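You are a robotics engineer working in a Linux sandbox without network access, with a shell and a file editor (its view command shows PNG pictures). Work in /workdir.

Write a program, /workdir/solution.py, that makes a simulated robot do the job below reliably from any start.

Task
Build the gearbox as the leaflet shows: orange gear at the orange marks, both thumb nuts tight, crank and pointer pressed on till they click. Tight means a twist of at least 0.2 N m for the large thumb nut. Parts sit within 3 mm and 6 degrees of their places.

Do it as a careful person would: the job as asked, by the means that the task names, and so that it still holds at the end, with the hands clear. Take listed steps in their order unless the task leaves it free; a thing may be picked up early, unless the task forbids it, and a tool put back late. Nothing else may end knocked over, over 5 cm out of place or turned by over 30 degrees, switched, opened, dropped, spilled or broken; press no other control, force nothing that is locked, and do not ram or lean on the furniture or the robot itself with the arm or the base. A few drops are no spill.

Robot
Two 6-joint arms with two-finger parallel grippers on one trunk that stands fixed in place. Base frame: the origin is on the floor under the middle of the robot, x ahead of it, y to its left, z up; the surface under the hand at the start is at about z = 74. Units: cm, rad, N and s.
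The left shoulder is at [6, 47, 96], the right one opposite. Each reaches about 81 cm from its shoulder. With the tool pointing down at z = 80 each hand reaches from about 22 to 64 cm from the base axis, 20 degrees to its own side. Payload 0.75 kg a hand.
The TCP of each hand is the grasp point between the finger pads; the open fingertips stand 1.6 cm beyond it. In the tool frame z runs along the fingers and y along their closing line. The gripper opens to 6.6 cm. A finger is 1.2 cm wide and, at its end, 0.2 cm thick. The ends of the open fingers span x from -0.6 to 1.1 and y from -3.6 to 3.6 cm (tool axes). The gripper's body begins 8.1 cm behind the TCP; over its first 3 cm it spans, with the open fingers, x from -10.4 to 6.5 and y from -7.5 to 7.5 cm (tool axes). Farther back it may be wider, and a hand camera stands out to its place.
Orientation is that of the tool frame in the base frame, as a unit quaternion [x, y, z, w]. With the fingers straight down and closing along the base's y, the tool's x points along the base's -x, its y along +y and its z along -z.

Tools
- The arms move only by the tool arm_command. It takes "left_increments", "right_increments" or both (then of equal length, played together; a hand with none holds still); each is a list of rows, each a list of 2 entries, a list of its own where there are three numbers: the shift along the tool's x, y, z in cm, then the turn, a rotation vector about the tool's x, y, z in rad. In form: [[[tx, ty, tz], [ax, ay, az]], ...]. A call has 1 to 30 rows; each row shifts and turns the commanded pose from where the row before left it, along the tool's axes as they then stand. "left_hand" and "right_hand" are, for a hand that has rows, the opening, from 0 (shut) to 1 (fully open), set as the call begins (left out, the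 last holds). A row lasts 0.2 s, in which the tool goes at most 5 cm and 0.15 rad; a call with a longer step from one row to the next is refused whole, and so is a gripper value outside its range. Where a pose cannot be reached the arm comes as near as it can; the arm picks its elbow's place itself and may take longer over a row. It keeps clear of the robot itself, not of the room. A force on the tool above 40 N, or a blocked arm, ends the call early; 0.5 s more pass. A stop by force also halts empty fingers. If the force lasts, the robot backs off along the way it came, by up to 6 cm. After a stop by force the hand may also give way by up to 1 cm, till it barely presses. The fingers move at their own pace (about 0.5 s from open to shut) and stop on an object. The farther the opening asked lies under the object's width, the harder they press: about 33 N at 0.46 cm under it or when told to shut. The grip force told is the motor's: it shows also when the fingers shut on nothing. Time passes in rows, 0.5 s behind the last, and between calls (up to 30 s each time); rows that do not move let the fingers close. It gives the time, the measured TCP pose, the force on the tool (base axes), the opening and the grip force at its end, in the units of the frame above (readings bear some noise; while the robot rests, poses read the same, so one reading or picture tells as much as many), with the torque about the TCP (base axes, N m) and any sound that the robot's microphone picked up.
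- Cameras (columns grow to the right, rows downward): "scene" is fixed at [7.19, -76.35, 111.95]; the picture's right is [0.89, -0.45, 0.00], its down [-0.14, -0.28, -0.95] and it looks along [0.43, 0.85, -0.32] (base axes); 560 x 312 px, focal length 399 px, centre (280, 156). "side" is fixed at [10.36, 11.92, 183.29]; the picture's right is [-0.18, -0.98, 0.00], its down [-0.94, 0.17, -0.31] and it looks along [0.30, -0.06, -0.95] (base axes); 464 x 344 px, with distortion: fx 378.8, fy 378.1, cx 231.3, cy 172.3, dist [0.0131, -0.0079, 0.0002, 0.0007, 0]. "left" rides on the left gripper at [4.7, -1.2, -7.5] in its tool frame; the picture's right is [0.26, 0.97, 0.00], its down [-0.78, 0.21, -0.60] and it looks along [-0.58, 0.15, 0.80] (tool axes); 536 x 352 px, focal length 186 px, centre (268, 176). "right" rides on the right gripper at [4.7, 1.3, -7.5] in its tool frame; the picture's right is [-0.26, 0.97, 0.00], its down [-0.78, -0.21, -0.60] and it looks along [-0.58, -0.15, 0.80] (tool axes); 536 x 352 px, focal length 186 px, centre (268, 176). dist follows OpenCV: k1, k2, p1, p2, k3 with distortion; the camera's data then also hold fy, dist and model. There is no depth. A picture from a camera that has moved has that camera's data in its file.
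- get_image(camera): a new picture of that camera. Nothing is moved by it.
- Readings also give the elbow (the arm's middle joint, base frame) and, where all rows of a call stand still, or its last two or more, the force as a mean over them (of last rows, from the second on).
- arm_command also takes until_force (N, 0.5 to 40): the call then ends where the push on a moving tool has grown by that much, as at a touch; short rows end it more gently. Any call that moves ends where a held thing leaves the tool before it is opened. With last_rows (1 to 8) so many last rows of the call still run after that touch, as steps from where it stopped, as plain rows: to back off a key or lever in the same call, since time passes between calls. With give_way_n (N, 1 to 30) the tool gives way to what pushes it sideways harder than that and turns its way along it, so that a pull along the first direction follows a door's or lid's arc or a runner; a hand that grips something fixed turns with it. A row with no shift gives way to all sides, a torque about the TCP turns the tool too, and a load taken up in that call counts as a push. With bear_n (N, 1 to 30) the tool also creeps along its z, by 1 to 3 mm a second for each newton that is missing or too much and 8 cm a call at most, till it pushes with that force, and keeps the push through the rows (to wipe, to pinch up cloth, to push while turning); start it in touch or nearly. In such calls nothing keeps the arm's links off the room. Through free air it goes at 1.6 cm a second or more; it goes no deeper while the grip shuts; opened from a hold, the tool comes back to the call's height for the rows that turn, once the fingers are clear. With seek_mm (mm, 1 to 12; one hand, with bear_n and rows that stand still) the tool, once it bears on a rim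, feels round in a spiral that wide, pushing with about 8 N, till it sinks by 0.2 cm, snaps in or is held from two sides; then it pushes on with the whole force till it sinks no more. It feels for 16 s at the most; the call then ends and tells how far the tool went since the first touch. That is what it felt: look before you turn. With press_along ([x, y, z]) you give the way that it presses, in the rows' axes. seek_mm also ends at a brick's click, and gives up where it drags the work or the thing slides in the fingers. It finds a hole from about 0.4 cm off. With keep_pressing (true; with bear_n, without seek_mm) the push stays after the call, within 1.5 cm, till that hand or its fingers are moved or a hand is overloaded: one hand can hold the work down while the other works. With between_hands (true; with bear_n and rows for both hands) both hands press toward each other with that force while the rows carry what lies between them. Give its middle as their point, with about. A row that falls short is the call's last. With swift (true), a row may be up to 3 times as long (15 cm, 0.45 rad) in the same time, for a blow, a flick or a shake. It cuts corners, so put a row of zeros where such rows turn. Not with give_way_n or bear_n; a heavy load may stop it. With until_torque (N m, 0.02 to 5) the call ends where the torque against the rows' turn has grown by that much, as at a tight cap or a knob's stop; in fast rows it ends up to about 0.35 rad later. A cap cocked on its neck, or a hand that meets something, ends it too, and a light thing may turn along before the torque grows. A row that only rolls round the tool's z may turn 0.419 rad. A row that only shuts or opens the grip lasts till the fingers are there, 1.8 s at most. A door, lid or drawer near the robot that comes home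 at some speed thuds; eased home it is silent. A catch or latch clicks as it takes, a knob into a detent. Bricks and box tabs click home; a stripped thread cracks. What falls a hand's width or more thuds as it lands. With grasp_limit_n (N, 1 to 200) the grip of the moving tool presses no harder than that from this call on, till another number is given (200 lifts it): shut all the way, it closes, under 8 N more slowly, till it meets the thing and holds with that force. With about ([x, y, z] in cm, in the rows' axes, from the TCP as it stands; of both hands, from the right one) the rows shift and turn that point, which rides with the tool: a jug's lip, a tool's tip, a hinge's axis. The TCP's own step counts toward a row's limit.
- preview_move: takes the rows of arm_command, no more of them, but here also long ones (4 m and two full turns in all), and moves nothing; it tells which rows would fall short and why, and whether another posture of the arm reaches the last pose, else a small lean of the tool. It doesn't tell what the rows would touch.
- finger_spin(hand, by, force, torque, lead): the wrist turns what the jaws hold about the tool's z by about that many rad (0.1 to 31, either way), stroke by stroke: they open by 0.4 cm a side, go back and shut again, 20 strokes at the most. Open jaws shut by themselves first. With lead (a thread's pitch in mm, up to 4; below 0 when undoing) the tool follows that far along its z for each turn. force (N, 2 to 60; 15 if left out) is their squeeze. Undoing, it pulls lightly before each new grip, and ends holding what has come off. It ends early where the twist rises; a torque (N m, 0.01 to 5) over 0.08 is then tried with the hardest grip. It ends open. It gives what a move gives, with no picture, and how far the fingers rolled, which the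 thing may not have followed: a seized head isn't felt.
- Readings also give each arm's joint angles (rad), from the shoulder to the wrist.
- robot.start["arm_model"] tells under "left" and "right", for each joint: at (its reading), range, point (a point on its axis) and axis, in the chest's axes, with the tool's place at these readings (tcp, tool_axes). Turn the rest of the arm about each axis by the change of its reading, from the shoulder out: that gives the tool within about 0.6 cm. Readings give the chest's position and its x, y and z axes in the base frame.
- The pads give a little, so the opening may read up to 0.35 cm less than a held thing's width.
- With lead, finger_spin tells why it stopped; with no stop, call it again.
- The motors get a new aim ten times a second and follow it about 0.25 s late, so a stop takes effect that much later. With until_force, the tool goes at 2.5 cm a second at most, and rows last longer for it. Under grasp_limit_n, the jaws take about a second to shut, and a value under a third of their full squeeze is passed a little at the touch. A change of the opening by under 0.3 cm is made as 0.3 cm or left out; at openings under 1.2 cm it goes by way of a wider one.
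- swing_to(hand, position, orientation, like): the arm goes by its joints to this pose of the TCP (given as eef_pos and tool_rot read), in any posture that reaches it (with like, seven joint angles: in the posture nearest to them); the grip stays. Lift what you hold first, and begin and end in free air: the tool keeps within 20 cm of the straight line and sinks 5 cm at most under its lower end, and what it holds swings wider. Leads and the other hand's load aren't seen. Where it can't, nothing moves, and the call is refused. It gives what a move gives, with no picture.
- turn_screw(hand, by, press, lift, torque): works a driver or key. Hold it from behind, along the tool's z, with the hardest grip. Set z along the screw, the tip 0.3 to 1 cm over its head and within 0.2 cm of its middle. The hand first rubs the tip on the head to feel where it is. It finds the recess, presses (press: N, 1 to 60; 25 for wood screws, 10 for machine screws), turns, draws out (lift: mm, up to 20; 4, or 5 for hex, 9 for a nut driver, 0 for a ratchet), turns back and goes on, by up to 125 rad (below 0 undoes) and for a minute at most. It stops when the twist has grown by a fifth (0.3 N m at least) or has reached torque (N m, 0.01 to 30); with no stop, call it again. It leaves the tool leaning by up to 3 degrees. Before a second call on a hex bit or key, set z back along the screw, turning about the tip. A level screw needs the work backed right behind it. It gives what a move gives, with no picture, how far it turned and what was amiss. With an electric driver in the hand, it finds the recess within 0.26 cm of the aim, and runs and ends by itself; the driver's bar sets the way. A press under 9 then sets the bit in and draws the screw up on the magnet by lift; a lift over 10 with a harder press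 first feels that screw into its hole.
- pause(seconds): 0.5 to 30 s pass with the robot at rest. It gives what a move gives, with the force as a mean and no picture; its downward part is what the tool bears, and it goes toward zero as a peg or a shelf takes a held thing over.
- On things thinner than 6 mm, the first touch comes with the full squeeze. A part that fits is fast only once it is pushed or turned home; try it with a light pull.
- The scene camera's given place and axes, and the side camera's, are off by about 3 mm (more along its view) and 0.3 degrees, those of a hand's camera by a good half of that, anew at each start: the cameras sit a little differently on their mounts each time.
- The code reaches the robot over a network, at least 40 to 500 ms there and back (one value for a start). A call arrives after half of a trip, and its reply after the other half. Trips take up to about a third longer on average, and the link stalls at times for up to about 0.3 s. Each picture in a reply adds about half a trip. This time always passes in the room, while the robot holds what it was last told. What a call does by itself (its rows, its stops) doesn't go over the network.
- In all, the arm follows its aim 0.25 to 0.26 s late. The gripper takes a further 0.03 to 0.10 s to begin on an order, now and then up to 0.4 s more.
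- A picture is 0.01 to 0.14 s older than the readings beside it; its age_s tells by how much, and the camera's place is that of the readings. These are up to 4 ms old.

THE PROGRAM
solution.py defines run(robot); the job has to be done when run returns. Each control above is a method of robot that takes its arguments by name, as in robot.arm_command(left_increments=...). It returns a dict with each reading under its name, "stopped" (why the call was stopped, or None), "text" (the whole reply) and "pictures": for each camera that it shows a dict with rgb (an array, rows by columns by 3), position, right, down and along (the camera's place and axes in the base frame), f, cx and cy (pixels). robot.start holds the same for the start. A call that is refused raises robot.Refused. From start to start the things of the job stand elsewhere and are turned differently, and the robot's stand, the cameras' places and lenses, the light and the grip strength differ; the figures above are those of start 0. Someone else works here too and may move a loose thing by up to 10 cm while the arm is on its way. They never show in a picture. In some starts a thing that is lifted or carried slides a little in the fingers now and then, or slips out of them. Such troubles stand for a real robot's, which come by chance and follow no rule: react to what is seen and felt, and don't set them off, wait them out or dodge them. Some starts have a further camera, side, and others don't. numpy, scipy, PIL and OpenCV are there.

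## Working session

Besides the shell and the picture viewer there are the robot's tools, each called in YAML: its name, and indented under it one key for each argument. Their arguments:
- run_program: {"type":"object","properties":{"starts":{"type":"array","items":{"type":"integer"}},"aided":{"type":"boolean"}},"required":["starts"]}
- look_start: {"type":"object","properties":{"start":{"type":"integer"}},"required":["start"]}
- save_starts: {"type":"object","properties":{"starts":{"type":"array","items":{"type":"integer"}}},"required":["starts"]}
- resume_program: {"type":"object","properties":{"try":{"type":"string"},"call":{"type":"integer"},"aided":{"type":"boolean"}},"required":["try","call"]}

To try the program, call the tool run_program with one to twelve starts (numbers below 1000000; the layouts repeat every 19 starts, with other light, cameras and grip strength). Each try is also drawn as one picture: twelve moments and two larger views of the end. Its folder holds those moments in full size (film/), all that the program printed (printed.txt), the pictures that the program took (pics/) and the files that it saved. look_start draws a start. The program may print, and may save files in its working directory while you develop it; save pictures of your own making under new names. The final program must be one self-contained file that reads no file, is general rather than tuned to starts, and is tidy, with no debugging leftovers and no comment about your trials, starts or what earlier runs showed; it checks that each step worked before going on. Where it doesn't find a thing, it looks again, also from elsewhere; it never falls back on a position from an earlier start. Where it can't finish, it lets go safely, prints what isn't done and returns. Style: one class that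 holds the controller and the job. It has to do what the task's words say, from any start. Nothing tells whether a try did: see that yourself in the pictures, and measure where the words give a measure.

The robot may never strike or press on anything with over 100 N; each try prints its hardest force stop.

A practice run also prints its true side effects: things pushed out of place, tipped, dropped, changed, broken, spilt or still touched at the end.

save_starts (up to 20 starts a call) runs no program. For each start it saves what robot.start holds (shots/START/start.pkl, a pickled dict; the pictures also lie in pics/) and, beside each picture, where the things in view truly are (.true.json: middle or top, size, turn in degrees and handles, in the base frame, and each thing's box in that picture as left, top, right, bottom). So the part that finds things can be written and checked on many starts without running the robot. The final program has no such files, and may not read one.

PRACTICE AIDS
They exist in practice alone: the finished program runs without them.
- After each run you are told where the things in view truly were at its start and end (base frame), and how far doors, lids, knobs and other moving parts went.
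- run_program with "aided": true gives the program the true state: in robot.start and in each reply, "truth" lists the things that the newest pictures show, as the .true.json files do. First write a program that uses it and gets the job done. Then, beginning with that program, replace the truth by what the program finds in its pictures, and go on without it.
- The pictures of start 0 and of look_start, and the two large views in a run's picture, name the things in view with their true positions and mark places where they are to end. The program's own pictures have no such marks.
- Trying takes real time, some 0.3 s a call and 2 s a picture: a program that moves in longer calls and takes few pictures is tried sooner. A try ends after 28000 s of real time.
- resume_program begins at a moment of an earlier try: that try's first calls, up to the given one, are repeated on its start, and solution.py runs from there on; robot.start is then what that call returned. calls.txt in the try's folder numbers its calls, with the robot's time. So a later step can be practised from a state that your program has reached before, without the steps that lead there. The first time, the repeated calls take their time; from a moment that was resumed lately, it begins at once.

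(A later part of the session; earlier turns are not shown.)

```bash
cd /workdir; cat src/a_geo.py
```

```text
import math
from types import SimpleNamespace as Record

import cv2
import numpy as np
from scipy.linalg import block_diag
from scipy.spatial import ConvexHull
from scipy.spatial.transform import Rotation

cv2.setNumThreads(1)
UP = np.array([0., 0., 1.])
DOWN = np.diag([-1., 1., -1.])
TABLE = 74.


# ---------------------------------------------------------------- frames

def turn(vector):
    """Rotation matrix of a rotation vector."""
    return cv2.Rodrigues(np.asarray(vector, float).reshape(3))[0]


def turn_vector(rot):
    return Rotation.from_matrix(rot).as_rotvec()


def about_y(angle):
    c, s = math.cos(angle), math.sin(angle)
    return np.array([[c, 0, s], [0, 1, 0], [-s, 0, c]])


def about_z(angle):
    c, s = math.cos(angle), math.sin(angle)
    return np.array([[c, -s, 0], [s, c, 0], [0, 0, 1]])


def aligning(start, end):
    """The shortest rotation that takes one unit vector to another."""
    axis = np.cross(start, end)
    size = np.linalg.norm(axis)
    return turn(axis / size * math.atan2(size, start @ end) if size > 1e-9 else [0, math.pi * (start @ end < 0), 0])


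def frame(place=(0, 0, 0), rot=None):
    out = np.eye(4)
    out[:3, 3] = place
    if rot is not None:
        out[:3, :3] = rot
    return out


def inverse(f):
    return frame(-f[:3, :3].T @ f[:3, 3], f[:3, :3].T)


def apply(f, points):
    return np.asarray(points) @ f[:3, :3].T + f[:3, 3]


def shifted(f, by):
    return frame(f[:3, 3] + by, f[:3, :3])


def shifted_all(frames, height):
    return np.array([shifted(f, height * UP) for f in frames])


def spun(f, angle):
    return frame(f[:3, 3], f[:3, :3] @ about_z(angle))


def turned(f, vector, about):
    """A frame turned by a rotation vector about a point."""
    rot = turn(vector)
    return frame(about + rot @ (f[:3, 3] - about), rot @ f[:3, :3])


def lever(place, rot):
    """Maps a shift and a turn about a place, in the axes rot, to a twist about the origin."""
    return np.block([[rot, np.cross(np.eye(3), place) @ rot], [np.zeros((3, 3)), rot]])


def tilt_of(f):
    return math.acos(min(1., max(-1., f[2, 2])))


def ramp(value, low, high):
    return np.clip((value - low) / (high - low), 0, 1)


def select(record, keep):
    return Record(**{name: value[keep] for name, value in vars(record).items()})


# ---------------------------------------------------------------- arm

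UPPER_ARM, ELBOW_BEND, FOREARM, WRIST = math.hypot(30, 6), math.atan2(6, 30), 30., 20.
STRETCH = 59.4
STIFFNESS = np.array([4300., 26500., 22700., 1040., 3700., 1040.])
FRICTION, LOAD_FRICTION = np.array([5.6, 4.4, 2.7, 1.4, 1., 4.7]) / 1000, .43
FINGERTIP = np.array([.36, 0., 1.61])


def links(shoulder, q):
    """The tool's frame, and a point on the axis and the axis of each joint."""
    upper = about_z(q[0]) @ about_y(q[1])
    elbow = shoulder + upper @ [6., 0., 30.]
    fore = upper @ about_y(q[2])
    wrist = elbow + fore[:, 2] * FOREARM
    hand = fore @ about_z(q[3]) @ about_y(q[4])
    return (frame(wrist + hand[:, 2] * WRIST, hand @ about_z(q[5])),
            np.array([shoulder, shoulder, elbow, wrist, wrist, wrist]),
            np.array([UP, upper[:, 1], upper[:, 1], fore[:, 2], hand[:, 1], hand[:, 2]]))


def joints_for(shoulder, pose, stretch=UPPER_ARM + FOREARM - 1e-6):
    """Joint angles for one or many tool poses, with the wrist drawn in where it is too far, and the wrist's distance."""
    x, y, z = np.moveaxis(pose[..., :3, 3] - WRIST * pose[..., :3, 2] - shoulder, -1, 0)
    distance = np.sqrt(x ** 2 + y ** 2 + z ** 2)
    drawn = np.minimum(distance, stretch)
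    bend = np.arccos(np.clip((drawn ** 2 - UPPER_ARM ** 2 - FOREARM ** 2) / (2 * UPPER_ARM * FOREARM), -1, 1))
    lean = np.arccos(np.clip(z / drawn, -1, 1)) - np.arctan2(FOREARM * np.sin(bend), UPPER_ARM + FOREARM * np.cos(bend))
    heading = np.arctan2(y, x)
    c, s, cos, sin = (f(angle)[..., None] for angle in (heading, lean + bend) for f in (np.cos, np.sin))
    outward, across = c * pose[..., 0, :3] + s * pose[..., 1, :3], c * pose[..., 1, :3] - s * pose[..., 0, :3]
    under, along = cos * outward - sin * pose[..., 2, :3], sin * outward + cos * pose[..., 2, :3]
    return np.stack([heading, lean - ELBOW_BEND, bend + ELBOW_BEND, np.arctan2(across[..., 2], under[..., 2]),
                     np.arccos(np.clip(along[..., 2], -1, 1)), np.arctan2(along[..., 1], -along[..., 0])], -1), distance


def sag(shoulder, q, push):
    """How far the arm's weight and a push of the fingertips bend each joint away from its command."""
    tool, points, axes = links(shoulder, q)
    torque = np.zeros((6, 3))
    for point, force, carriers in ((points[2], -7.4 * UP, 2), (points[3], -8 * UP, 3), (apply(tool, FINGERTIP), -.5 * UP - push, 6)):
        torque[:carriers] += np.cross(point - points[:carriers], force)
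    return (torque * axes).sum(1) / STIFFNESS


def leaning(heading, tilt):
    """The tool's orientation with level closing line, the fingers leaning toward a heading."""
    return about_z(heading) @ about_y(-tilt) @ DOWN


# ---------------------------------------------------------------- solids

def ring(radius, centre=(0, 0), count=24):
    angle = np.arange(count) * 2 * np.pi / count
    radius = radius * (1 + np.pi ** 2 / (3 * count ** 2))
    return np.add(centre, radius * np.c_[np.cos(angle), np.sin(angle)])


def rectangle(left, right, near, far):
    return np.array([[left, near], [right, near], [right, far], [left, far]], float)


def rounded(half_length, half_width, radius):
    """A rectangle with round corners and further points along its long sides."""
    corner = ring(radius, count=16)
    corners = corner + np.sign(corner + 1e-9) * [half_length - radius, half_width - radius]
    sides = [[x, y] for x in np.linspace(-.8, .8, 9) * half_length for y in (-half_width, half_width)]
    return np.vstack([corners, sides])


def solid(colour, *layers, sign=1, sigma=1., shows=None):
    """Convex hull of outlines, each given as (points, height); a single one is a flat patch.

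    Its edge is looked for in the map of its colour (sign -1: it has less of it than what lies around),
    and trusted to sigma, one number or one for each layer. A patch with less of it may show another colour.
    """
    points = np.vstack([np.c_[outline, np.full(len(outline), z)] for outline, z in layers])
    sigmas = np.repeat(np.broadcast_to(sigma, len(layers)), [len(outline) for outline, _ in layers])
    flat = len(layers) == 1
    planes = None if flat else np.unique(ConvexHull(points).equations.round(4), axis=0)
    return Record(points=points, planes=planes, colour=colour, sign=sign, sigmas=sigmas, flat=flat,
                  shows=colour if sign > 0 else shows)


def cylinder(colour, radius, low, high, centre=(0, 0), chamfer=0., count=24, **more):
    layers = [(ring(radius, centre, count), low + chamfer), (ring(radius, centre, count), high - chamfer)]
    layers += [(ring(radius - chamfer, centre, count), z) for z in (low, high) if chamfer]
    return solid(colour, *layers, **more)


def prism(colour, outline, low, high, **more):
    return solid(colour, (outline, low), (outline, high), **more)


def depth_in(part, points):
    """How far the points lie outside a solid, at the least; below zero inside."""
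    return (points @ part.planes[:, :3].T + part.planes[:, 3]).max(1)


def cloud(solids, spacing):
    """Points spread over the surfaces of solids."""
    found = []
    for part in solids:
        for a, b, c in part.points[ConvexHull(part.points).simplices]:
            count = int(max(np.linalg.norm(b - a), np.linalg.norm(c - a), np.linalg.norm(c - b)) / spacing * 1.5) + 1
            u, v = np.array([(i, j) for i in range(count + 1) for j in range(count + 1 - i)]).T / count
            found.append(a + np.outer(u, b - a) + np.outer(v, c - a))
    found = np.vstack(found)
    found = found[np.argsort(-np.linalg.norm(found - found.mean(0), axis=1))]
    return found[np.unique(np.round(found / spacing), axis=0, return_index=True)[1]]


def hidden(solids, eye, points, margin):
    """Which of the points lie behind one of the solids, seen from the eye (all in the solids' frame)."""
    out = np.zeros(len(points), bool)
    rays = points - eye
    for part in solids:
        slope = rays @ part.planes[:, :3].T + 1e-12
        cross = (margin - part.planes[:, 3] - part.planes[:, :3] @ eye) / slope
        enter = np.where(slope < 0, cross, 0).max(1)
        out |= (enter < np.minimum(np.where(slope > 0, cross, 1).min(1), .975)) & (enter > 0)
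    return out


# ---------------------------------------------------------------- pictures

WOOD = np.array([210., 181., 131.])
REDNESS = np.array([1, -.5, -.5])
COLOURS = (None, 'orange', 'yellow', 'green', 'blue', 'red', 'seal', 'dark', 'white')


def wood_gain(rgb):
    """Gains per channel that bring the table top in a picture to its standard colour."""
    pixels = rgb[::3, ::3].reshape(-1, 3).astype(float) + 4
    x, y = np.log(pixels[:, 0] / pixels[:, 1]), np.log(pixels[:, 1] / pixels[:, 2])
    wood = (x > .03) & (x < .35) & (y > .18) & (y < .6) & (pixels[:, 0] > 110) & (pixels[:, 0] < 256)
    return (WOOD + 4) / np.median(pixels[wood], axis=0) if wood.sum() > 400 else None


def colour_maps(rgb):
    """For each colour a picture that is higher on things of that colour than around them."""
    r, g, b = cv2.split(cv2.log(cv2.GaussianBlur(rgb, (0, 0), .8) + 6))
    x, y = r - g, g - b
    lit = ramp(np.maximum(r, np.maximum(g, b)), 3.3, 3.7)
    return {
        'orange': lit * ramp(x, .17, .47) * ramp(y - .35 * x, .08, .25),
        'yellow': lit * ramp(y, .5, .85) * ramp(x, .42, .3) * ramp(x, -.35, -.2),
        'green': lit * ramp(x, -.08, -.45) * ramp(y, -.15, .05),
        'blue': lit * ramp(y, -.15, -.6) * ramp(x, .25, .1),
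        'red': lit * ramp(x, .35, .75) * ramp(y - .35 * x, .15, -.05) * ramp(y, -.3, -.18),
        'seal': lit * ramp(x - np.abs(y), .03, .3),
        'dark': -1.2 * r,
        'white': 2.5 * b,
    }


def colour_masks(view):
    """For each colour, and for wood and for pale grey, the pixels that have it, by one or more thresholds."""
    r, g, b = cv2.split(cv2.GaussianBlur(view.rgb, (0, 0), .8) + 6)
    x, y = np.log(r / g), np.log(g / b)
    grey, dull = ((np.hypot(x, y) < most) | (np.maximum(r, np.maximum(g, b)) < 45) for most in (.22, .45))
    masks = {colour: [view.maps[colour] > level for level in (.5, .22)] for colour in COLOURS[1:7]}
    masks['grey'], masks['dull'] = [grey], [dull]
    masks['dark'] = [grey & (g < 105), grey & (g < 130), dull & (g < 80), dull & (g < 110)]
    masks['white'] = [grey & (b > level) for level in (222, 200, 240)]
    masks['wood'] = [(np.abs(x - .145) < .1) & (np.abs(y - .33) < .15) & (r > 80)]
    masks['pale'] = [(np.hypot(x, y - .03) < .15) & (g > 115)]
    return masks


def project(view, points):
    """Pixels of points that are given in the camera's frame."""
    return view.f * points[:, :2] / np.maximum(points[:, 2:], .05) + view.centre


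def pick(picture, pixels, outside=None):
    pixels = pixels.astype(np.float32)
    border = cv2.BORDER_REPLICATE if outside is None else cv2.BORDER_CONSTANT
    return cv2.remap(picture, pixels[..., 0], pixels[..., 1], cv2.INTER_LINEAR, borderMode=border, borderValue=outside or 0)


def hull(view, points):
    """The corners of a convex thing's outline: their numbers and their pixels."""
    ahead = np.flatnonzero(points[:, 2] > .8)
    if len(ahead) < 3:
        return ahead[:0], np.zeros((0, 2))
    pixels = project(view, points[ahead])
    order = cv2.convexHull(pixels.astype(np.float32), returnPoints=False)[:, 0]
    return ahead[order], pixels[order]


def fill(mask, pixels, value=255):
    if len(pixels) > 2:
        cv2.fillConvexPoly(mask, np.round(np.clip(pixels, -2e4, 2e4) * 8).astype(np.int32), value, shift=3)


def paint(view, solids, to_camera, size, corner=0., zoom=1.):
    """Draws solids into a window of the picture; each pixel holds the number of its colour."""
    out = np.zeros(size, np.uint8)
    placed = [(part, apply(to_camera, part.points)) for part in solids]
    for part, seen in sorted(placed, key=lambda item: 0 if item[0].flat else -np.linalg.norm(item[1].mean(0))):
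        if not (part.flat and to_camera[:3, 2] @ seen[0] > 0):
            fill(out, (hull(view, seen)[1] - corner + .5) * zoom - .5, COLOURS.index(part.shows))
    return out


def middle_of(mask):
    moments = cv2.moments(mask.astype(np.float32))
    return np.array([moments['m10'], moments['m01']]) / (moments['m00'] + 1e-9)


def grown(mask, pixels):
    return cv2.dilate(mask.astype(np.uint8), np.ones((2 * pixels + 1,) * 2, np.uint8)) > 0


def filled(mask, convex):
    """A patch without its holes, or its convex hull."""
    contours = cv2.findContours(mask.astype(np.uint8), cv2.RETR_EXTERNAL, cv2.CHAIN_APPROX_SIMPLE)[0]
    contours = [cv2.convexHull(np.vstack(contours))] if convex else contours
    return cv2.drawContours(np.zeros(mask.shape, np.uint8), contours, -1, 1, -1) > 0


def climb(score, pose, moves, sizes=(1, .5, .25)):
    """Tries the moves, each a function of a pose and a size, for as long as they raise the score."""
    best = score(pose)
    for size in sizes:
        for _ in range(5):
            before = best
            for move in moves:
                for sign in (1, -1):
                    trial = move(pose, sign * size)
                    value = score(trial)
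                    if value > best:
                        best, pose = value, trial
                        break
            if best < before + .003:
                break
    return best, pose


def outline(view, solids, to_camera, step=3.):
    """Points on the outline of a thing, in its own frame, with their normals in the picture."""
    shapes, filled, rows = [], {}, []
    for part in solids:
        seen = apply(to_camera, part.points)
        order, pixels = hull(view, seen)
        if len(order) > 2 and not (part.flat and to_camera[:3, 2] @ seen[0] > 0):
            shapes.append((part, order, pixels, seen[:, 2]))
            if not part.flat:
                fill(filled.setdefault(part.colour, np.zeros(view.free.shape, np.uint8)), pixels)
    for part, order, pixels, depth in shapes:
        after = np.roll(order, -1)
        side = np.roll(pixels, -1, 0) - pixels
        length = np.hypot(*side.T) + 1e-9
        ends = np.cumsum(length)
        at = np.arange(step / 2, min(ends[-1], 6000), step)
        k = np.searchsorted(ends, at)
        share = 1 - (ends[k] - at) / length[k]
        first, second = order[k], after[k]
        weight = share * depth[first] / (share * depth[first] + (1 - share) * depth[second])
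        pixel = pixels[k] + share[:, None] * side[k]
        normal = side[k][:, ::-1] * [1, -1] / length[k][:, None]
        sigma = np.maximum(part.sigmas[first], part.sigmas[second])
        keep = (pixel > 3).all(1) & (pixel < np.array(view.free.shape[::-1]) - 4).all(1) & np.isfinite(sigma)
        if keep.any():
            keep &= pick(view.free, pixel[None])[0] > 200
            if not part.flat:
                keep &= pick(filled[part.colour], (pixel + 1.8 * normal)[None])[0] < 100
            points = part.points[first] + weight[:, None] * (part.points[second] - part.points[first])
            rows.append((points[keep], part.sign * normal[keep], np.full(keep.sum(), part.colour), sigma[keep]))
    rows.append((np.zeros((0, 3)), np.zeros((0, 2)), np.zeros(0, str), np.zeros(0)))
    return Record(**dict(zip(('points', 'normals', 'colours', 'sigmas'), map(np.concatenate, zip(*rows)))))


def find_edges(view, pixels, normals, colours, reach):
    """How far along its normal each point's edge lies, and how clear it is."""
    offsets = np.arange(-reach - 4, reach + 5.)
    lines = pixels[:, None] + offsets[None, :, None] * normals[:, None]
    level = np.zeros(lines.shape[:2], np.float32)
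    for colour in set(colours):
        mine = colours == colour
        level[mine] = pick(view.maps[colour], lines[mine])
    score = (level[:, 2:-6] + level[:, 3:-5] - level[:, 5:-3] - level[:, 6:-2]) / 2
    free = pick(view.free, lines) > 200
    score = (np.minimum(score, .6) + .05 * score) * (free[:, 4:-4] & free[:, 2:-6] & free[:, 6:-2])
    best = np.argmax(score * np.exp(-.5 * (offsets[4:-4] / reach) ** 2), 1)
    clear, coarse = score[np.arange(len(pixels)), best], offsets[4:-4][best]
    fine = np.arange(-3, 3.1, .5)
    lines = pixels[:, None] + (coarse[:, None] + fine)[..., None] * normals[:, None]
    along = normals[:, None, ::-1] * [.7, -.7]
    rgb = pick(view.rgb, lines + along) + pick(view.rgb, lines - along)
    change = rgb[:, 1:4].sum(1) - rgb[:, -4:-1].sum(1)
    change[colours == 'seal'] = REDNESS
    slope = np.maximum(np.einsum('nkc,nc->nk', rgb[:, :-2] - rgb[:, 2:], change), 0)
    slope = np.maximum(slope - .5 * slope.max(1, keepdims=True), 0) + 1e-9
    return coarse + slope @ fine[1:-1] / slope.sum(1), clear


def outline_match(view, samples, to_camera, reach):
    """The share of an outline that has a clear edge near it in the picture."""
    if len(samples.points) < 14:
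        return 0.
    found, clear = find_edges(view, project(view, apply(to_camera, samples.points)), samples.normals, samples.colours, reach)
    return np.mean((clear > .14) * np.exp(-(1.4 * found / reach) ** 2))
```

```bash
cd /workdir; cat src/b_shapes.py src/d_motion.py | head -290; cat tools/off.py tools/build.py tools/ub.py tools/ov.py tools/lg.sh tools/lx.sh
```

```text
# ---------------------------------------------------------------- the gripper and the parts

WIDEST = 6.6
TIP_HALF = .49
DECK = 2.15
POCKETS = (-6., -2., 2., 6.)
STUDS = (-10.2, 10.2)
STUD_TOP = 9.9
THREAD = .2 / (2 * np.pi)
ROUND = np.radians(np.arange(0, 360, 10))
LEAFLET, LEAFLET_LEAN = (42., 29.7), .42
TILTS = np.radians([0, 8, 15, 22, 29, 36, 42, 47, 52])
ANY_TILTS = np.r_[TILTS, np.radians([60, 70, 80, 95, 110, -25, -45, -60, -75, -95])]


def finger(side, opening):
    """The solids of a finger: its tapering end, its bow and its root."""
    def section(left, right, inner, outer, z):
        return rectangle(left, right, side * (opening / 2 + inner), side * (opening / 2 + outer)), z
    return [solid('dark', section(-.13, .85, 0, .19, 1.61), section(-2.2, 2.12, .54, 2.73, -4.5)),
            solid('dark', section(-2.2, 2.4, .1, 2.7, -4.5), section(-2.2, 3.2, .1, 2.9, -5.5),
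                  section(-2.2, 2.6, .1, 3., -6.5)),
            solid('dark', section(-2.2, 2.6, .1, 3., -6.3), section(-2.2, 2.2, .1, 4.2, -8.1))]


HAND_BODY = [prism(None, rectangle(-3.5, 3.5, -7.5, 7.5), -12., -8.1),
             prism(None, rectangle(-10.4, -3, -2.6, 2.6), -14., -8.1),
             prism(None, rectangle(2.9, 6.5, -3.1, 3.1), -11., -6.5),
             cylinder(None, 4.2, -22., -12., count=8)]
HAND_CORNERS = np.vstack([part.points for part in HAND_BODY])
TRUNK = (12., 19.5)


def grips(points, width, headings=(0.,), tilts=TILTS, cost=0., axes=np.eye(3)):
    """Tool frames in a part's frame, with the lowest corner of the fingertips at the level of a point.

    The points, headings and tilts are in the given axes (rows), of which the third is up.
    """
    found = []
    for point in points:
        for heading in headings:
            for tilt in tilts:
                rot = leaning(heading, tilt)
                along = np.clip(tilt, -.33, .33)
                place = point + UP * (TIP_HALF - abs(along)) * abs(math.sin(tilt)) - rot @ (FINGERTIP + [along, 0, 0])
                found.append(Record(frame=frame(rot=np.transpose(axes)) @ frame(place, rot), width=width, tilt=tilt, cost=cost))
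    return found


def shape(colour, edges, bulk, holds=(), rests=(), symmetry=0, teeth=None, stable=(0,), looks=None, level=.2, tumbles=()):
    """A kind of part.

    Symmetry counts its like positions about z (0: round). Rests are ways it can lie, stable those it is set down in.
    Holds are grips to fit it with, tumbles grips to turn it over with.
    """
    points = np.vstack([part.points for part in bulk])
    centre = (points.min(0) + points.max(0)) / 2
    rests = [aligning(np.array(down) / np.linalg.norm(down), -UP) for down in [-UP, *rests]]
    return Record(colour=colour, edges=edges, bulk=bulk, grips=holds, tumbles=tumbles, symmetry=symmetry, teeth=teeth,
                  rests=rests, stable=[rests[k] for k in stable], level=TABLE + level,
                  looks=looks or [part for part in edges if part.shows], points=points, cloud=cloud(bulk, .8),
                  centre=centre, radius=np.linalg.norm(points - centre, axis=1).max())


def gear_shape(colour, count, low, height, pinion):
    pitch, high = count / 8, low + .78
    core = [cylinder(colour, .472, 0, height, chamfer=.09, count=16), cylinder(colour, .736, 1.6, 5.95, count=16)]
    if pinion:
        core.append(cylinder(colour, 1.45, high, high + 1.05, count=16, sigma=np.inf))
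    tooth = np.array([(pitch + r, side * w) for r, w in ((-.4, .18), (0, .13), (.22, .06)) for side in (-1, 1)])
    teeth = [prism(colour, tooth @ about_z(2 * np.pi * k / count)[:2, :2], low, high) for k in range(count)]
    lying = [(low + .1, 0, -pitch + .2), (height - high, 0, pitch - .2)]
    return shape(colour, core + [cylinder(colour, pitch - .31, low, high)] + teeth,
                 core + [cylinder(colour, pitch + .1, low, high, count=16)],
                 grips([(0, 0, height - 1.4)], .95, tilts=ANY_TILTS), lying, stable=[2 if count < 12 else 1],
                 teeth=Record(count=count, radius=pitch + .05, level=(low + high) / 2),
                 looks=core + [cylinder(colour, pitch + .03, low, high, count=16)])


def base_shape():
    block = solid('dark', (rounded(11.7, 4.18, .4), DECK), (rounded(11.75, 4.26, .4), .45), sigma=(1, 4))
    marks = [solid('dark', (rectangle(-11.22, -7.8, side * 1.98, side * 3.66), DECK), sign=-1, shows='orange')
             for side in (-1, 1)]
    studs = [cylinder(None, .42, DECK, STUD_TOP, (x, 0), count=8) for x in STUDS]
    return shape('dark', [block] + marks, [prism('dark', rectangle(-11.7, 11.7, -4.2, 4.2), .1, DECK)] + studs, symmetry=1, level=.1)


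def bearing_shape():
    seal = [solid('seal', (ring(1.13), .8)), solid('seal', (ring(.67), .8), sign=-1)]
    return shape('seal', seal, [cylinder(None, 1.3, 0, .8, count=12)], grips([(0, 0, .5)], 2.6), level=.7)


def sleeve_shape():
    body = [cylinder('dark', .79, 0, 5, chamfer=.05)]
    return shape('dark', body, [cylinder('dark', .79, 0, 5, count=12)], grips([(0, 0, 3.3)], 1.6, tilts=ANY_TILTS), [(1, 0, 0)])


def bridge_shape():
    holes = [(ring(1.33, (x, 0)), 1.) for x in POCKETS] + [(ring(.44, (x, 0)), 1.) for x in STUDS]
    edges = [solid('white', (rounded(11.62, 1.81, .43), 1.))] + [solid('white', hole, sign=-1, sigma=2) for hole in holes]
    return shape('white', edges, [prism('white', rectangle(-11.6, 11.6, -1.8, 1.8), 0, 1)],
                 grips([(0, 0, .1)], 3.6, tilts=TILTS[:7]) + grips([(-4, 0, .1), (4, 0, .1)], 3.6, tilts=TILTS[:6], cost=3),
                 symmetry=2, level=1.1)


def nut_shape():
    body = cylinder('blue', 1.31, 0, 1.3, chamfer=.08, sigma=1.5)
    return shape('blue', [body, solid('blue', (ring(.55), 1.3), sign=-1)], [cylinder('blue', 1.31, 0, 1.3, count=12)],
                 grips([(0, 0, .3)], 2.65), [(1, 0, 0)])


def crank_shape():
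    arm = np.vstack([ring(.7, count=16), ring(.66, (2.41, 0), 16)])
    parts = [cylinder('orange', .94, 0, 1.59, chamfer=.05), prism('orange', arm, 1.15, 1.57),
             cylinder('dark', .61, 1.57, 3.73, (2.41, 0), chamfer=.06)]
    sides = [(0, side, .11) for side in (-1, 1)]
    holds = grips([(0, 0, .4)], 1.9, (0, np.pi), TILTS[:6])
    holds += grips([(1.06, 0, .8)], 4.05, (np.pi / 2, -np.pi / 2), np.r_[TILTS, np.radians([58, 65, 78, 90, -45, -52, -58, -65, -78, -90])])
    return shape('orange', parts, parts, holds, sides + [(1.15, 0, -2.15), (-2.13, 0, 2.7)], symmetry=1, stable=(1, 2))


def pointer_shape():
    parts = [cylinder('red', .937, 0, 1.58, chamfer=.04), prism('red', np.vstack([ring(.937), [2.57, 0]]), 1.2, 1.58)]
    holds = grips([(0, 0, .45)], 1.9, np.radians([0, 20, -20, 180, 160, 200]))
    flanks = [np.array([math.cos(1.2), side * math.sin(1.2), 0]) for side in (1, -1)]
    tumbles = grips([(0, 0, -.8)], 1.9, ROUND[::3], (-.35, .5), axes=DOWN)
    for down in flanks:
        axes = [UP, np.cross(UP, down), -down]
        tumbles += grips([(.3, 0, -.35)], 1.9, [0], (-.3, -.15), axes=axes) + grips([(.3, 0, -.35)], 1.9, [np.pi], [.25], 1., axes)
    return shape('red', parts, parts, holds, [UP, (1.2, 0, -1.63), *flanks], symmetry=1, tumbles=tumbles)

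    # ------------------------------------------------------------ moving

    def call(self, tool, **arguments):
        self.reply = getattr(self.robot, tool)(**arguments)
        for hand in self.hands:
            self.read(hand, self.reply)
        self.clicked |= any(sound in str(self.reply.get('heard')) for sound in ('click', 'snap'))
        return self.reply

    def sync(self, hand):
        """Sets the commanded pose outright, in free air, so that it is known again."""
        try:
            reply = self.call('swing_to', hand=hand.name, position=hand.command[:3, 3].tolist(),
                              orientation=Rotation.from_matrix(hand.command[:3, :3]).as_quat().tolist(),
                              like=list(self.reply[f'{hand.name}_joint angles']))
            hand.synced = not reply['stopped']
        except self.robot.Refused:
            hand.synced = False

    def send(self, hand, poses, opening=None, **options):
        """Plays the poses as the hand's commands, in rows rounded as the robot takes them. True if all were played."""
        rows = []
        for pose in poses:
            step = inverse(hand.command) @ pose
            count = int(max(np.linalg.norm(step[:3, 3]) / 4.8, np.linalg.norm(turn_vector(step[:3, :3])) / .145)) + 1
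            for left in range(count, 0, -1):
                step = inverse(hand.command) @ pose
                shift, vector = (step[:3, 3] / left).round(2), (turn_vector(step[:3, :3]) / left).round(4)
                rows.append([shift.tolist(), vector.tolist()])
                hand.command = hand.command @ frame(shift, turn(vector))
        if opening is not None:
            options[f'{hand.name}_hand'] = min(1., opening / WIDEST)
        hand.parked = False
        for first in range(0, len(rows), 30):
            reply = self.call('arm_command', **{f'{hand.name}_increments': rows[first:first + 30]}, **options)
            if reply['stopped'] or 'out of reach' in reply['text']:
                hand.command = links(hand.shoulder, hand.joints - sag(hand.shoulder, hand.joints, NO_PUSH))[0]
                hand.synced = False
                if hand.held and 'left the tool' in (reply['stopped'] or ''):
                    self.dropped(hand)
                return False
        return True

    def follow(self, hand, path, opening=None, push=NO_PUSH, free=False, **options):
        """Leads the joints along true joint angles, each command ahead by its joint's sag and friction.

        The fingertips' push (N) changes to the new one on the way.
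        From moves through free air, what the model of the joints misses is learnt.
        """
        path = np.array(path) - hand.error[:6] - hand.error[6:]
        mark, way = hand.joints - sag(hand.shoulder, hand.joints, hand.push), np.zeros(6)
        poses = [] if opening is None else [hand.command]
        for row, q in enumerate(path):
            bend = sag(hand.shoulder, q, hand.push + (push - hand.push) * (row + 1) / len(path))
            aim = q - bend
            moved = np.abs(aim - mark) > 7e-4
            way[moved], mark[moved] = np.sign(aim - mark)[moved], aim[moved]
            poses.append(links(hand.shoulder, aim - hand.bias + way * (FRICTION + LOAD_FRICTION * np.abs(bend)))[0])
        done = self.send(hand, poses, opening, **options)
        if done and free and hand.synced and not hand.push.any():
            hand.bias += .06 * np.clip(hand.joints - path[-1], -.005, .005) * np.abs(way)
        hand.push = push * done
        return done

    def lean(self, hand, push, rows=4):
        """Changes the fingertips' push where they are."""
        return self.follow(hand, [hand.joints + hand.error[:6] + hand.error[6:]] * rows, push=push)

    def give(self, hand):
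        """How far the fingertips yield to a push on something below them, in cm for each newton."""
        bent = [links(hand.shoulder, hand.joints + sag(hand.shoulder, hand.joints, push))[0] for push in (-UP, NO_PUSH)]
        return apply(bent[0], FINGERTIP)[2] - apply(bent[1], FINGERTIP)[2]

    def line(self, hand, start, goal, speed, about=np.zeros(3)):
        """Joint angles, one set a row, that take a point on the tool straight from one pose to another."""
        vector = turn_vector(goal[:3, :3] @ start[:3, :3].T)
        first, last = apply(start, about), apply(goal, about)
        count = int(max(np.linalg.norm(last - first), 18 * np.linalg.norm(vector)) / (.2 * speed) * 1.3) + 2
        poses = []
        for share in np.sin(np.arange(1, count + 1) / count * np.pi / 2):
            rot = turn(vector * share) @ start[:3, :3]
            poses.append(frame(first + share * (last - first) - rot @ about, rot))
        return list(joints_for(hand.shoulder, np.array(poses), STRETCH + .6)[0])

    def move(self, hand, goal, speed=5., **options):
        return self.follow(hand, self.line(hand, self.pose_of(hand), goal, speed), **options)

    def rise(self, hand, height, speed=4.):
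        return self.move(hand, shifted(self.pose_of(hand), height * UP), speed)

    def set_jaws(self, hand, opening, **options):
        self.send(hand, [hand.command], opening, **options)

    def clear_pose(self, hand, pose):
        """The pose, raised over all that stands on the table and drawn back from the leaflet."""
        points = np.vstack([FINGERTIP] + [part.points for part in HAND_BODY[:3]])
        if hand.held:
            points = np.vstack([points, apply(hand.held.pose, hand.held.shape.points)])
        floor = TABLE + (12.8 if self.pointer.seat is None else 15.)
        pose = shifted(pose, UP * max(0, floor - apply(pose, points)[:, 2].min()))
        if self.leaflet is not None:
            along, up, out = apply(inverse(self.leaflet) @ pose, points).T
            beside = np.maximum(np.abs(along) - LEAFLET[0] / 2 - 2, 0) + np.maximum(up - LEAFLET[1] - 2, 0)
            pose = shifted(pose, self.leaflet[:3, 2] * max(0, (3 - 2 * beside - out).max()))
        return pose

    def travel(self, hand, goal, opening=None):
        """Goes up, across and down to the goal, with the other arm out of the way."""
        for other in self.hands:
            if other is not hand and not other.parked and abs(goal[1, 3]) < 40:
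                self.park(other)
        start = self.pose_of(hand)
        top, end = self.clear_pose(hand, start), self.clear_pose(hand, goal)
        path = self.line(hand, start, shifted(start, UP * (top[2, 3] - start[2, 3])), 12.) if top[2, 3] > start[2, 3] + .1 else []
        if path and (not hand.synced or opening is not None and abs(opening - hand.opening) > .5):
            if not self.follow(hand, path):
                return False
            path = []
        if not hand.synced:
            self.sync(hand)
        first, last = (joints_for(hand.shoulder, pose, STRETCH)[0] for pose in (top, end))
        count = int(np.max(np.abs(last - first) / [.06, .07, .09, .11, .11, .13]) * 1.2) + 2
        for share in np.arange(1, count + 1) / count:
            pose = links(hand.shoulder, first + (last - first) * (share - .4 * np.sin(2 * np.pi * share) / np.pi))[0]
            path.append(joints_for(hand.shoulder, self.clear_pose(hand, pose), STRETCH)[0])
        return self.follow(hand, path + self.line(hand, end, goal, 10.), opening, free=True)

    def park(self, hand):
        hand.parked = self.travel(hand, frame([hand.shoulder[0] + 24, hand.side * 44, TABLE + 24], leaning(-.15 * hand.side, 0)))

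    def viewing(self, hand, target, distance, heading=0., tilt=0.):
        """A tool pose that has the target in the clear part of the picture, from a heading beside the arm's own."""
        x, y = (target - hand.shoulder)[:2]
        poses, leans = [], np.arange(-.45, .95, .05)
        for lean in leans:
            rot = leaning(math.atan2(y, x) + heading, lean)
            sight = rot @ hand.camera.pose[:3, :3] @ [0, -.4, .92]
            poses.append(frame(target - distance * sight - rot @ hand.camera.pose[:3, 3], rot))
        q, reach = joints_for(hand.shoulder, np.array(poses))
        awkward = np.maximum(np.abs(reach - 44) - 13, 0) + 20 * np.maximum(q[:, 4] - 2, 0)
        return poses[np.argmin(awkward + np.abs(leans - tilt))]
import sys,time,pickle,glob; sys.path.insert(0,'/workdir/tools')
import build; gb=build.module(); from gb import *
from sheet import sheet
import dev
np.set_printoptions(precision=3,suppress=True,linewidth=200)
def tpose(t,shape):
    z=t['foot_top_z'][0]; return frame([*t['centre'][:2],z],about_z(np.radians(t['yaw'])))
def groups(b): return {'gearbox base':[b.base],'red-sealed bearing':b.bearings,'pillar sleeve':b.sleeves,'bearing bridge':[b.bridge],'large thumb nut':b.nuts,'hand crank':[b.crank],'pointer cap':[b.pointer],**{g.name+' shaft':[g] for g in b.gears}}
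def from_truth(b,T,sig=(.3,.3,.05,.005,.005,.03)):
    for name,L in groups(b).items():
        for th,t in zip(L,[t for t in T if t['name']==name]):
            if t['tilt']<5: b.assume(th,tpose(t,th.shape),sig if th is not b.base else (.05,.05,.01,.001,.001,.006))
def overlay(b,view,things=None,scale=2,crop=None):
    im=cv2.resize((255*np.clip(view.rgb[...,::-1]/255,0,1)**.8).astype(np.uint8),None,fx=scale,fy=scale,interpolation=cv2.INTER_CUBIC)
    seen=b.in_view(view); tc=inverse(b.pose_of(view.hand.camera))
    for t in things or seen:
        s=b.visible_outline(view,t,seen)
        if not len(s.points): continue
        px=project(view,apply(tc@b.pose_of(t),s.points)); col=(255,255,0) if t.support is None else (0,255,0) if t.support>.6 else (0,0,255)
        if 'green' in t.name and col[0]==col[2]==0: col=(255,0,255)
        for p in px: cv2.circle(im,tuple(np.round((p+.5)*scale*8-4).astype(int)),5,col,-1,cv2.LINE_AA,3)
    return im if crop is None else im[crop[1]*scale:crop[3]*scale,crop[0]*scale:crop[2]*scale]
class Fake:
    def __init__(s,start): s.start=start
    def get_image(s,camera): return {'pictures':{camera:s.pic}}
import glob,sys
def source(): return ''.join(open(f).read() for f in sorted(glob.glob('/workdir/src/[a-z]_*.py')))
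def module():
    import types
    m=types.ModuleType('gb'); sys.modules['gb']=m; s=source(); open('/tmp/gb.py','w').write(s); exec(compile(s,'/tmp/gb.py','exec'),m.__dict__); return m
import re,sys,glob
for run in sys.argv[2:]:
    L=open(glob.glob(f'/workdir/runs/{run}/log.txt')[0]).read().split('\n'); step=-1; out=[]
    steps=set(map(int,sys.argv[1].split(',')))
    for l in L:
        m=re.search(r'=== STEP (\d+)',l)
        if m:
            if out: print(run[4:],step,' '.join(out)[:1100])
            step=int(m[1]); out=[]
        if step not in steps: continue
        m=re.search(r'n=(\d+) .*push ([\d.]+) (part|tip) \[\s*(\S+)\s+(\S+)\s+([^\s\]]+)',l)
        if m and float(m[2])>2 and int(m[1])<9: out.append(f'{float(m[2]):.0f}:{float(m[6]):.2f}'+'t'*(m[3]=='tip'))
        m=re.search(r'^\[(\d+).*(RELEASE|PRESSED|BEFORE SEAT|DONE).*in base \[\s*(\S+)\s+(\S+)\s+([^\s\]]+).*true (?:None|\(\[[^,]+, [^,]+, ([\d.]+)\], (\d+))',l)
        if m and m[2]!='RELEASE': out.append(f'<{m[1]}{m[2][0]} {float(m[3]):.2f},{float(m[4]):.2f},{float(m[5]):.2f} true {float(m[6] or 0)-74.4:.1f} {m[7]}°>')
        if 'TAKE' in l: out.append('grip'+re.search(r'grip (\S+)\.',l)[1])
        if 'TOUCH' in l: out.append('touch'+l.split()[-1])
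        for k in ('REFIT','PRINT','LOSE','!! arm_command stopped','snap'):
            if k in l: out.append(k[:9] if k!='PRINT' else '"'+l.split('PRINT ')[1][:45]+'"')
    if out: print(run[4:],step,' '.join(out)[:1100])
import sys,cv2,glob,numpy as np
from sheet import sheet
run=glob.glob(f'/workdir/runs/{sys.argv[1]}*')[0]; a=sys.argv[2:]
crop=(236,60,836,460); cols=2; sc=1
while not a[0].isdigit():
    o=a.pop(0)
    if o=='full': crop=None; sc=.6
    elif o=='small': cols=3; sc=.7
    elif o.startswith('c='): crop=tuple(map(int,o[2:].split(',')))
    elif o.startswith('s='): sc=float(o[2:])
    elif o.startswith('n='): cols=int(o[2:])
ims=[cv2.imread(glob.glob(f'{run}/ov/{int(n):04d}*.jpg')[0]) for n in a]
if crop: ims=[i[crop[1]:crop[3],crop[0]:crop[2]] for i in ims]
cv2.imwrite('/workdir/view/a.png',sheet(ims,cols,sc,a))
#!/bin/bash
# lg.sh RUN_START FROM TO : compact log lines
awk -v a=$2 -v b=$3 '{n=substr($1,2)+0; if(n>=a&&n<=b) print}' /workdir/runs/*$1/log.txt | sed -E 's/^\[([0-9]+) [0-9]+s\] +/\1 /; s/ +/ /g; s/\[ /[/g; s/ \]/]/g; s/push 0.0//; s/np.float64//g; s/move /m/; s/ part / P/; s/ err / e/; s/\. / /g; s/\.\]/]/g' | cut -c1-${4:-150}
#!/bin/bash
# lx.sh RUN FROM TO PATTERN [width]
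/workdir/tools/lg.sh $1 $2 $3 400 | grep -E "$4" | sed -E 's/push ([0-9]+\.[0-9])[0-9]+/p\1/; s/push /p/; s/ n=[0-9]+//; s/ in base//; s/\| est \[[^]]*\] //; s/true \(//' | cut -c1-${5:-130}
```

```bash
cd /workdir; for r in runs/029_*; do echo -n "${r:9} "; for k in $(seq 0 19); do f=$r/s$k.pkl; [ -f $f ] && echo -n "$k=$(date -r $f +%H:%M) "; done; echo "end $(date -r $r/log.txt +%H:%M)"; done; for r in runs/03[0-5]_*; do echo $r $(ls -la --time-style=full-iso $r/ov | awk 'NR>3{print $7}' | sort | sed -n '1p;$p' | cut -c1-8) $(head -1 $r/log.txt | cut -c1-14) $(tail -1 $r/log.txt | cut -c1-14); done; nproc; free -m; ps aux --sort=-%cpu | head -5
```

```text
start76 0=07:12 1=07:14 2=07:15 3=07:16 4=07:16 5=07:17 6=07:18 7=07:19 8=07:20 9=07:21 10=07:24 11=07:25 12=07:29 13=07:36 14=07:43 15=07:58 16=08:14 17=08:32 18=08:35 19=08:37 end 08:39
start77 0=07:12 1=07:15 2=07:16 3=07:17 4=07:18 5=07:19 6=07:20 7=07:21 8=07:22 9=07:24 10=07:27 end 07:33
start78 0=07:12 1=07:14 2=07:16 3=07:17 4=07:19 5=07:20 6=07:21 7=07:22 8=07:23 9=07:25 10=07:27 11=07:28 end 08:14
start79 0=07:12 1=07:14 2=07:16 3=07:21 4=07:22 5=07:23 6=07:24 7=07:25 8=07:27 9=07:28 10=07:30 11=07:31 12=07:38 13=07:46 14=07:50 15=07:58 16=08:22 17=08:45 end 09:08
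start80 0=07:12 1=07:13 2=07:16 3=07:17 4=07:20 5=07:21 6=07:22 7=07:23 8=07:26 9=07:27 10=07:30 11=07:31 end 08:14
start81 0=07:12 1=07:13 2=07:14 3=07:14 4=07:16 5=07:17 6=07:18 7=07:19 8=07:20 9=07:21 10=07:22 11=07:23 end 08:31
start82 0=07:12 1=07:14 2=07:15 3=07:20 4=07:24 5=07:25 6=07:26 7=07:27 8=07:28 9=07:29 10=07:31 11=07:33 12=07:39 13=07:47 14=08:02 15=08:14 16=08:32 17=08:56 18=08:58 19=09:00 end 09:02
start83 0=07:11 1=07:13 2=07:19 3=07:21 4=07:24 5=07:26 6=07:28 7=07:29 8=07:31 9=07:33 10=07:34 end 08:14
start84 0=07:12 1=07:14 2=07:15 3=07:16 4=07:17 5=07:18 6=07:19 7=07:20 8=07:21 9=07:22 10=07:24 11=07:25 12=07:44 end 08:14
start85 0=07:12 1=07:13 2=07:13 3=07:14 4=07:15 5=07:16 6=07:17 7=07:19 8=07:20 9=07:20 10=07:22 11=07:23 end 08:26
runs/030_start81 09:36:00 09:42:08 [505 930s] TAK [593 1063s] X
runs/031_start81 09:43:37 09:46:41 [505 930s] TAK [547 1002s] X
runs/032_start81 09:49:20 09:51:00 [505 930s] TAK [576 1010s] X
runs/033_start81 09:52:48 09:54:55 [505 930s] TAK [554 993s] m
runs/034_start81 09:56:40 09:59:09 [505 930s] TAK [570 1014s] X
runs/035_start81 10:04:27 10:45:06 [505 930s] === [856 1456s] SA
2
               total        used        free      shared  buff/cache   available
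Mem:            3984         387        3499          13         358        3597
Swap:              0           0           0
USER       PID %CPU %MEM    VSZ   RSS TTY      STAT START   TIME COMMAND
agent     9191 12.5  0.0   5892  3172 ?        S    10:49   0:00 bash /dev/fd/3
root         1  0.4  0.3  67160 14392 ?        S<Ll Dec28   2:57 /process_api --firecracker-init --addr 0.0.0.0:2024 --max-ws-buffer-size 32768 --block-local-connections --log-vsock-port 5002 --control-vsock-port 5001 --listen-vsock-port 2024 --tcp-readiness-only --auth-required
root      7584  0.2  0.0      0     0 ?        I    09:03   0:13 [kdamond.0]
```

```bash
cd /workdir; tools/lg.sh 029_start77 515 560 170; grep -n "^ *52[0-9]\|^ *53[0-5]" runs/029_start77/calls.txt | cut -c1-260
```

```text
515 mr n=5 e[1.7 2.2 0.3] F [2 1 2]  P[9.99 0.2 4.14] [-0 -0]
516 mr n=4 e[2.1 2 1.1] F [1 0 1]  P[10.03 0.23 2.86] [-0.01 -0]
517 mr n=5 e[2.2 2 3.3] F [3 3 -1]  P[10.02 0.23 2.88] [-0 -0]
517 work 0.0 0.1
518 mr n=17 e[2 1.9 -1.8] F [0 0 0] push 2.0 P[10.04 0.23 2.66] [-0.01 -0]
519 mr n=5 e[2.1 1.8 3] F [4 3 -1]  P[10.04 0.23 2.67] [-0 -0]
519 work 0.0 0.2
520 mr n=17 e[1.2 1.5 -2.4] F [-2 -1 -1] push 2.0 P[10.08 0.12 2.38] [-0.01 -0]
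521 mr n=5 e[0.8 2 0.7] F [4 4 -1]  P[9.99 0.09 2.32] [-0 -0]
521 RELEASE sleeve in base [9.99 0.09 2.32] axis [-0.001 -0.001] | est [47.53 -3.5 78.81] | true ([47.0, -3.9, 79.0], 1, [76.5, 81.5])
523 mr n=8 e[0.3 2.4 -0.1] F [2 1 -2]  
524 look r slee:0.1
524 DONE 9 in 71 calls sup 0.07 sleeve in base [10.2 -0 2.15] axis [-0 0] | est [47.42 -3.75 78.65] | true ([47.1, -3.9, 78.6], 0, [76.1, 81.1])
524 SAVED s10 524
524 === STEP 10 bridge
524 TAKE bridge right cost 5.57 grip 36.0 final True at [52.1 -23.6 75.8] tilt 0
525 mr n=3 e[0.7 2.7 1.9] F [2 3 -1]  
526 mr n=18 e[8.9 2.1 0] F [1 1 2]  
527 look r slee:0.6
528 mr n=8 e[8.9 3 -1] F [1 0 0]  
529 look r slee:0.7
530 mr n=3 e[9.1 3.1 -0.2] F [5 1 -2]  
531 look r slee:0.6
532 mr n=3 e[9.7 2.6 0.6] F [4 2 -3]  
533 look r slee:0.6
534 mr n=3 e[10.2 3 1.5] F [3 1 -2]  
535 look r slee:0.7
536 mr n=5 e[14.1 4 13.4] F [2 1 1]  
537 mr n=5 e[12.8 4.1 10.9] F [2 0 1]  
538 mr n=4 e[12.7 3.4 10.2] F [2 0 0]  
539 mr n=4 e[13 3 10.1] F [2 0 -0]  
540 look r slee:0.5
541 mr n=4 e[13.1 3.4 10] F [2 1 0]  
542 mr n=4 e[12.6 3.8 9.7] F [3 1 0]  
543 mr n=4 e[12.7 3.9 9.7] F [3 1 -1]  
544 mr n=4 e[14 3.9 10.8] F [2 0 0]  
547 mr n=6 e[5.6 1.3 -3.7] F [0 0 -2]  
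547 LOSE bridge
547 PRINT Setback: the fingers missed the bridge; trying again.
548 mr n=6 e[9.4 2.3 -0] F [0 -0 -2]  
549 mr n=25 e[9 1.6 1.8] F [-0 -1 -2]  
550 look r gree:0.4
551 mr n=11 e[10.3 2 1.7] F [4 2 0]  
552 look r 
552 CAND bridge [([51, -24], 0.76), ([62, 14], 0.09)]
553 mr n=17 e[9.9 1 1.5] F [3 2 -1]  
554 look r 
555 mr n=21 e[9 2.8 0.2] F [-4 -1 0]  
556 look r 
556 INSPECT bridge [50.9 -24.2 75.6] -> [([50.8, -23.6, 75.8], 0, (0.77), True, (0.85))]
556 TAKE bridge right cost 5.67 grip 36.0 final True at [50.8 -23.6 75.8] tilt 0
557 mr n=15 e[9.5 2.6 0.9] F [2 1 1]  
558 look r slee:0.6
559 mr n=8 e[9.4 3 0.9] F [0 0 1]  
560 look r slee:0.7
520:520 1079.5 s arm_command
521:521 1081.4 s arm_command
522:522 1083.1 s arm_command
523:523 1085.6 s arm_command
524:524 1086.0 s get_image
525:525 1087.9 s arm_command
526:526 1092.9 s arm_command
527:527 1093.3 s get_image
528:528 1096.1 s arm_command
529:529 1096.5 s get_image
530:530 1098.3 s arm_command
531:531 1098.7 s get_image
532:532 1100.5 s arm_command
533:533 1100.9 s get_image
534:534 1102.7 s arm_command
535:535 1103.1 s get_image
```

```bash
cd /workdir; tools/lg.sh 029_start77 440 515 120 | grep -E " mr|!!|TAKE|STEP|PRINT|DONE" | cut -c1-100
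```

```text
453 DONE 8 in 38 calls sup 0.2 sleeve in base [-10.2 -0 2.15] axis [0 0] | est [45.23 16.62 78.64] |
453 === STEP 9 sleeve
453 TAKE sleeve left cost 2.99 grip 0.0 final False at [28.9 25.3 76.5] tilt 0
473 TAKE sleeve right cost 0.5 grip 15.0 final True at [32 7.9 76.5] tilt 0
475 mr n=26 e[-3.5 -4.1 1.8] F [1 1 0]  
477 mr n=8 e[-2.9 -3.2 2.1] F [-1 -3 1]  
479 mr n=3 e[-3.8 -4.5 -0] F [-2 -4 0]  
481 mr n=3 e[-3.3 -3.8 0.3] F [-2 -4 1]  
483 mr n=3 e[-3.1 -4.5 0.3] F [-1 -5 1]  
485 mr n=4 e[-4 -4.1 1.1] F [-2 -6 1]  
486 mr n=3 e[-3.8 -3.3 1.3] F [-2 -4 1]  
487 mr n=3 e[-3.1 -4.4 0.1] F [-3 -5 0]  
488 mr n=3 e[-3 -3.5 0.2] F [-1 -4 0]  
490 mr n=3 e[-2.6 -4 -0.8] F [-1 -5 0]  
491 mr n=3 e[-2.8 -4 -1.2] F [-1 -3 -0]  
492 mr n=3 e[-3.4 -4 -1.5] F [-0 -2 1]  
493 mr n=2 e[-3.3 -4 -1.6] F [-1 -3 1]  
495 mr n=7 e[-2.7 -1.5 3.7] F [1 5 -1]  P[-3.05 -14.44 2.83] [0 0]
497 mr n=18 e[2.8 0.4 -0.8] F [1 1 1]  P[10.19 0.35 11.88] [-0 -0]
499 mr n=4 e[3.3 -0.2 2.2] F [5 4 -0]  P[10.26 0.33 10.48] [-0 -0.01]
501 mr n=3 e[3.3 -0.4 -0] F [5 4 -0]  P[10.28 0.32 10.25] [-0 -0]
503 mr n=3 e[0.7 1.1 -0.2] F [5 5 -1]  P[10.09 0.05 10.23] [-0 0]
505 mr n=3 e[0.2 2 -0.4] F [5 5 -0]  P[10.01 0.01 10.21] [-0 0]
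507 mr n=4 e[0.4 2.6 -0] F [4 5 -1]  P[9.94 0.05 9.88] [-0 -0]
508 mr n=5 e[1 1.9 3.2] F [5 3 -0]  P[10.03 0.11 9.9] [-0.01 -0.01]
509 mr n=17 e[0.7 -1.1 -3.7] F [-3 -3 0] push 2.0 P[10.39 0.02 9.47] [-0.02 0]
510 mr n=5 e[0.6 0 1.4] F [3 2 -0]  P[10.23 0.03 9.33] [-0.01 0]
512 mr n=5 e[1.6 0.5 -1] F [0 -0 0]  P[10.17 0.15 7.48] [-0 -0]
513 mr n=5 e[1.6 1.4 2.9] F [1 -1 4]  P[10.06 0.19 6.07] [-0 -0.01]
514 mr n=17 e[1.8 1.5 -1.1] F [-2 -2 0] push 2.0 P[10.08 0.19 5.91] [-0 -0]
515 mr n=5 e[1.7 2.2 0.3] F [2 1 2]  P[9.99 0.2 4.14] [-0 -0]
```

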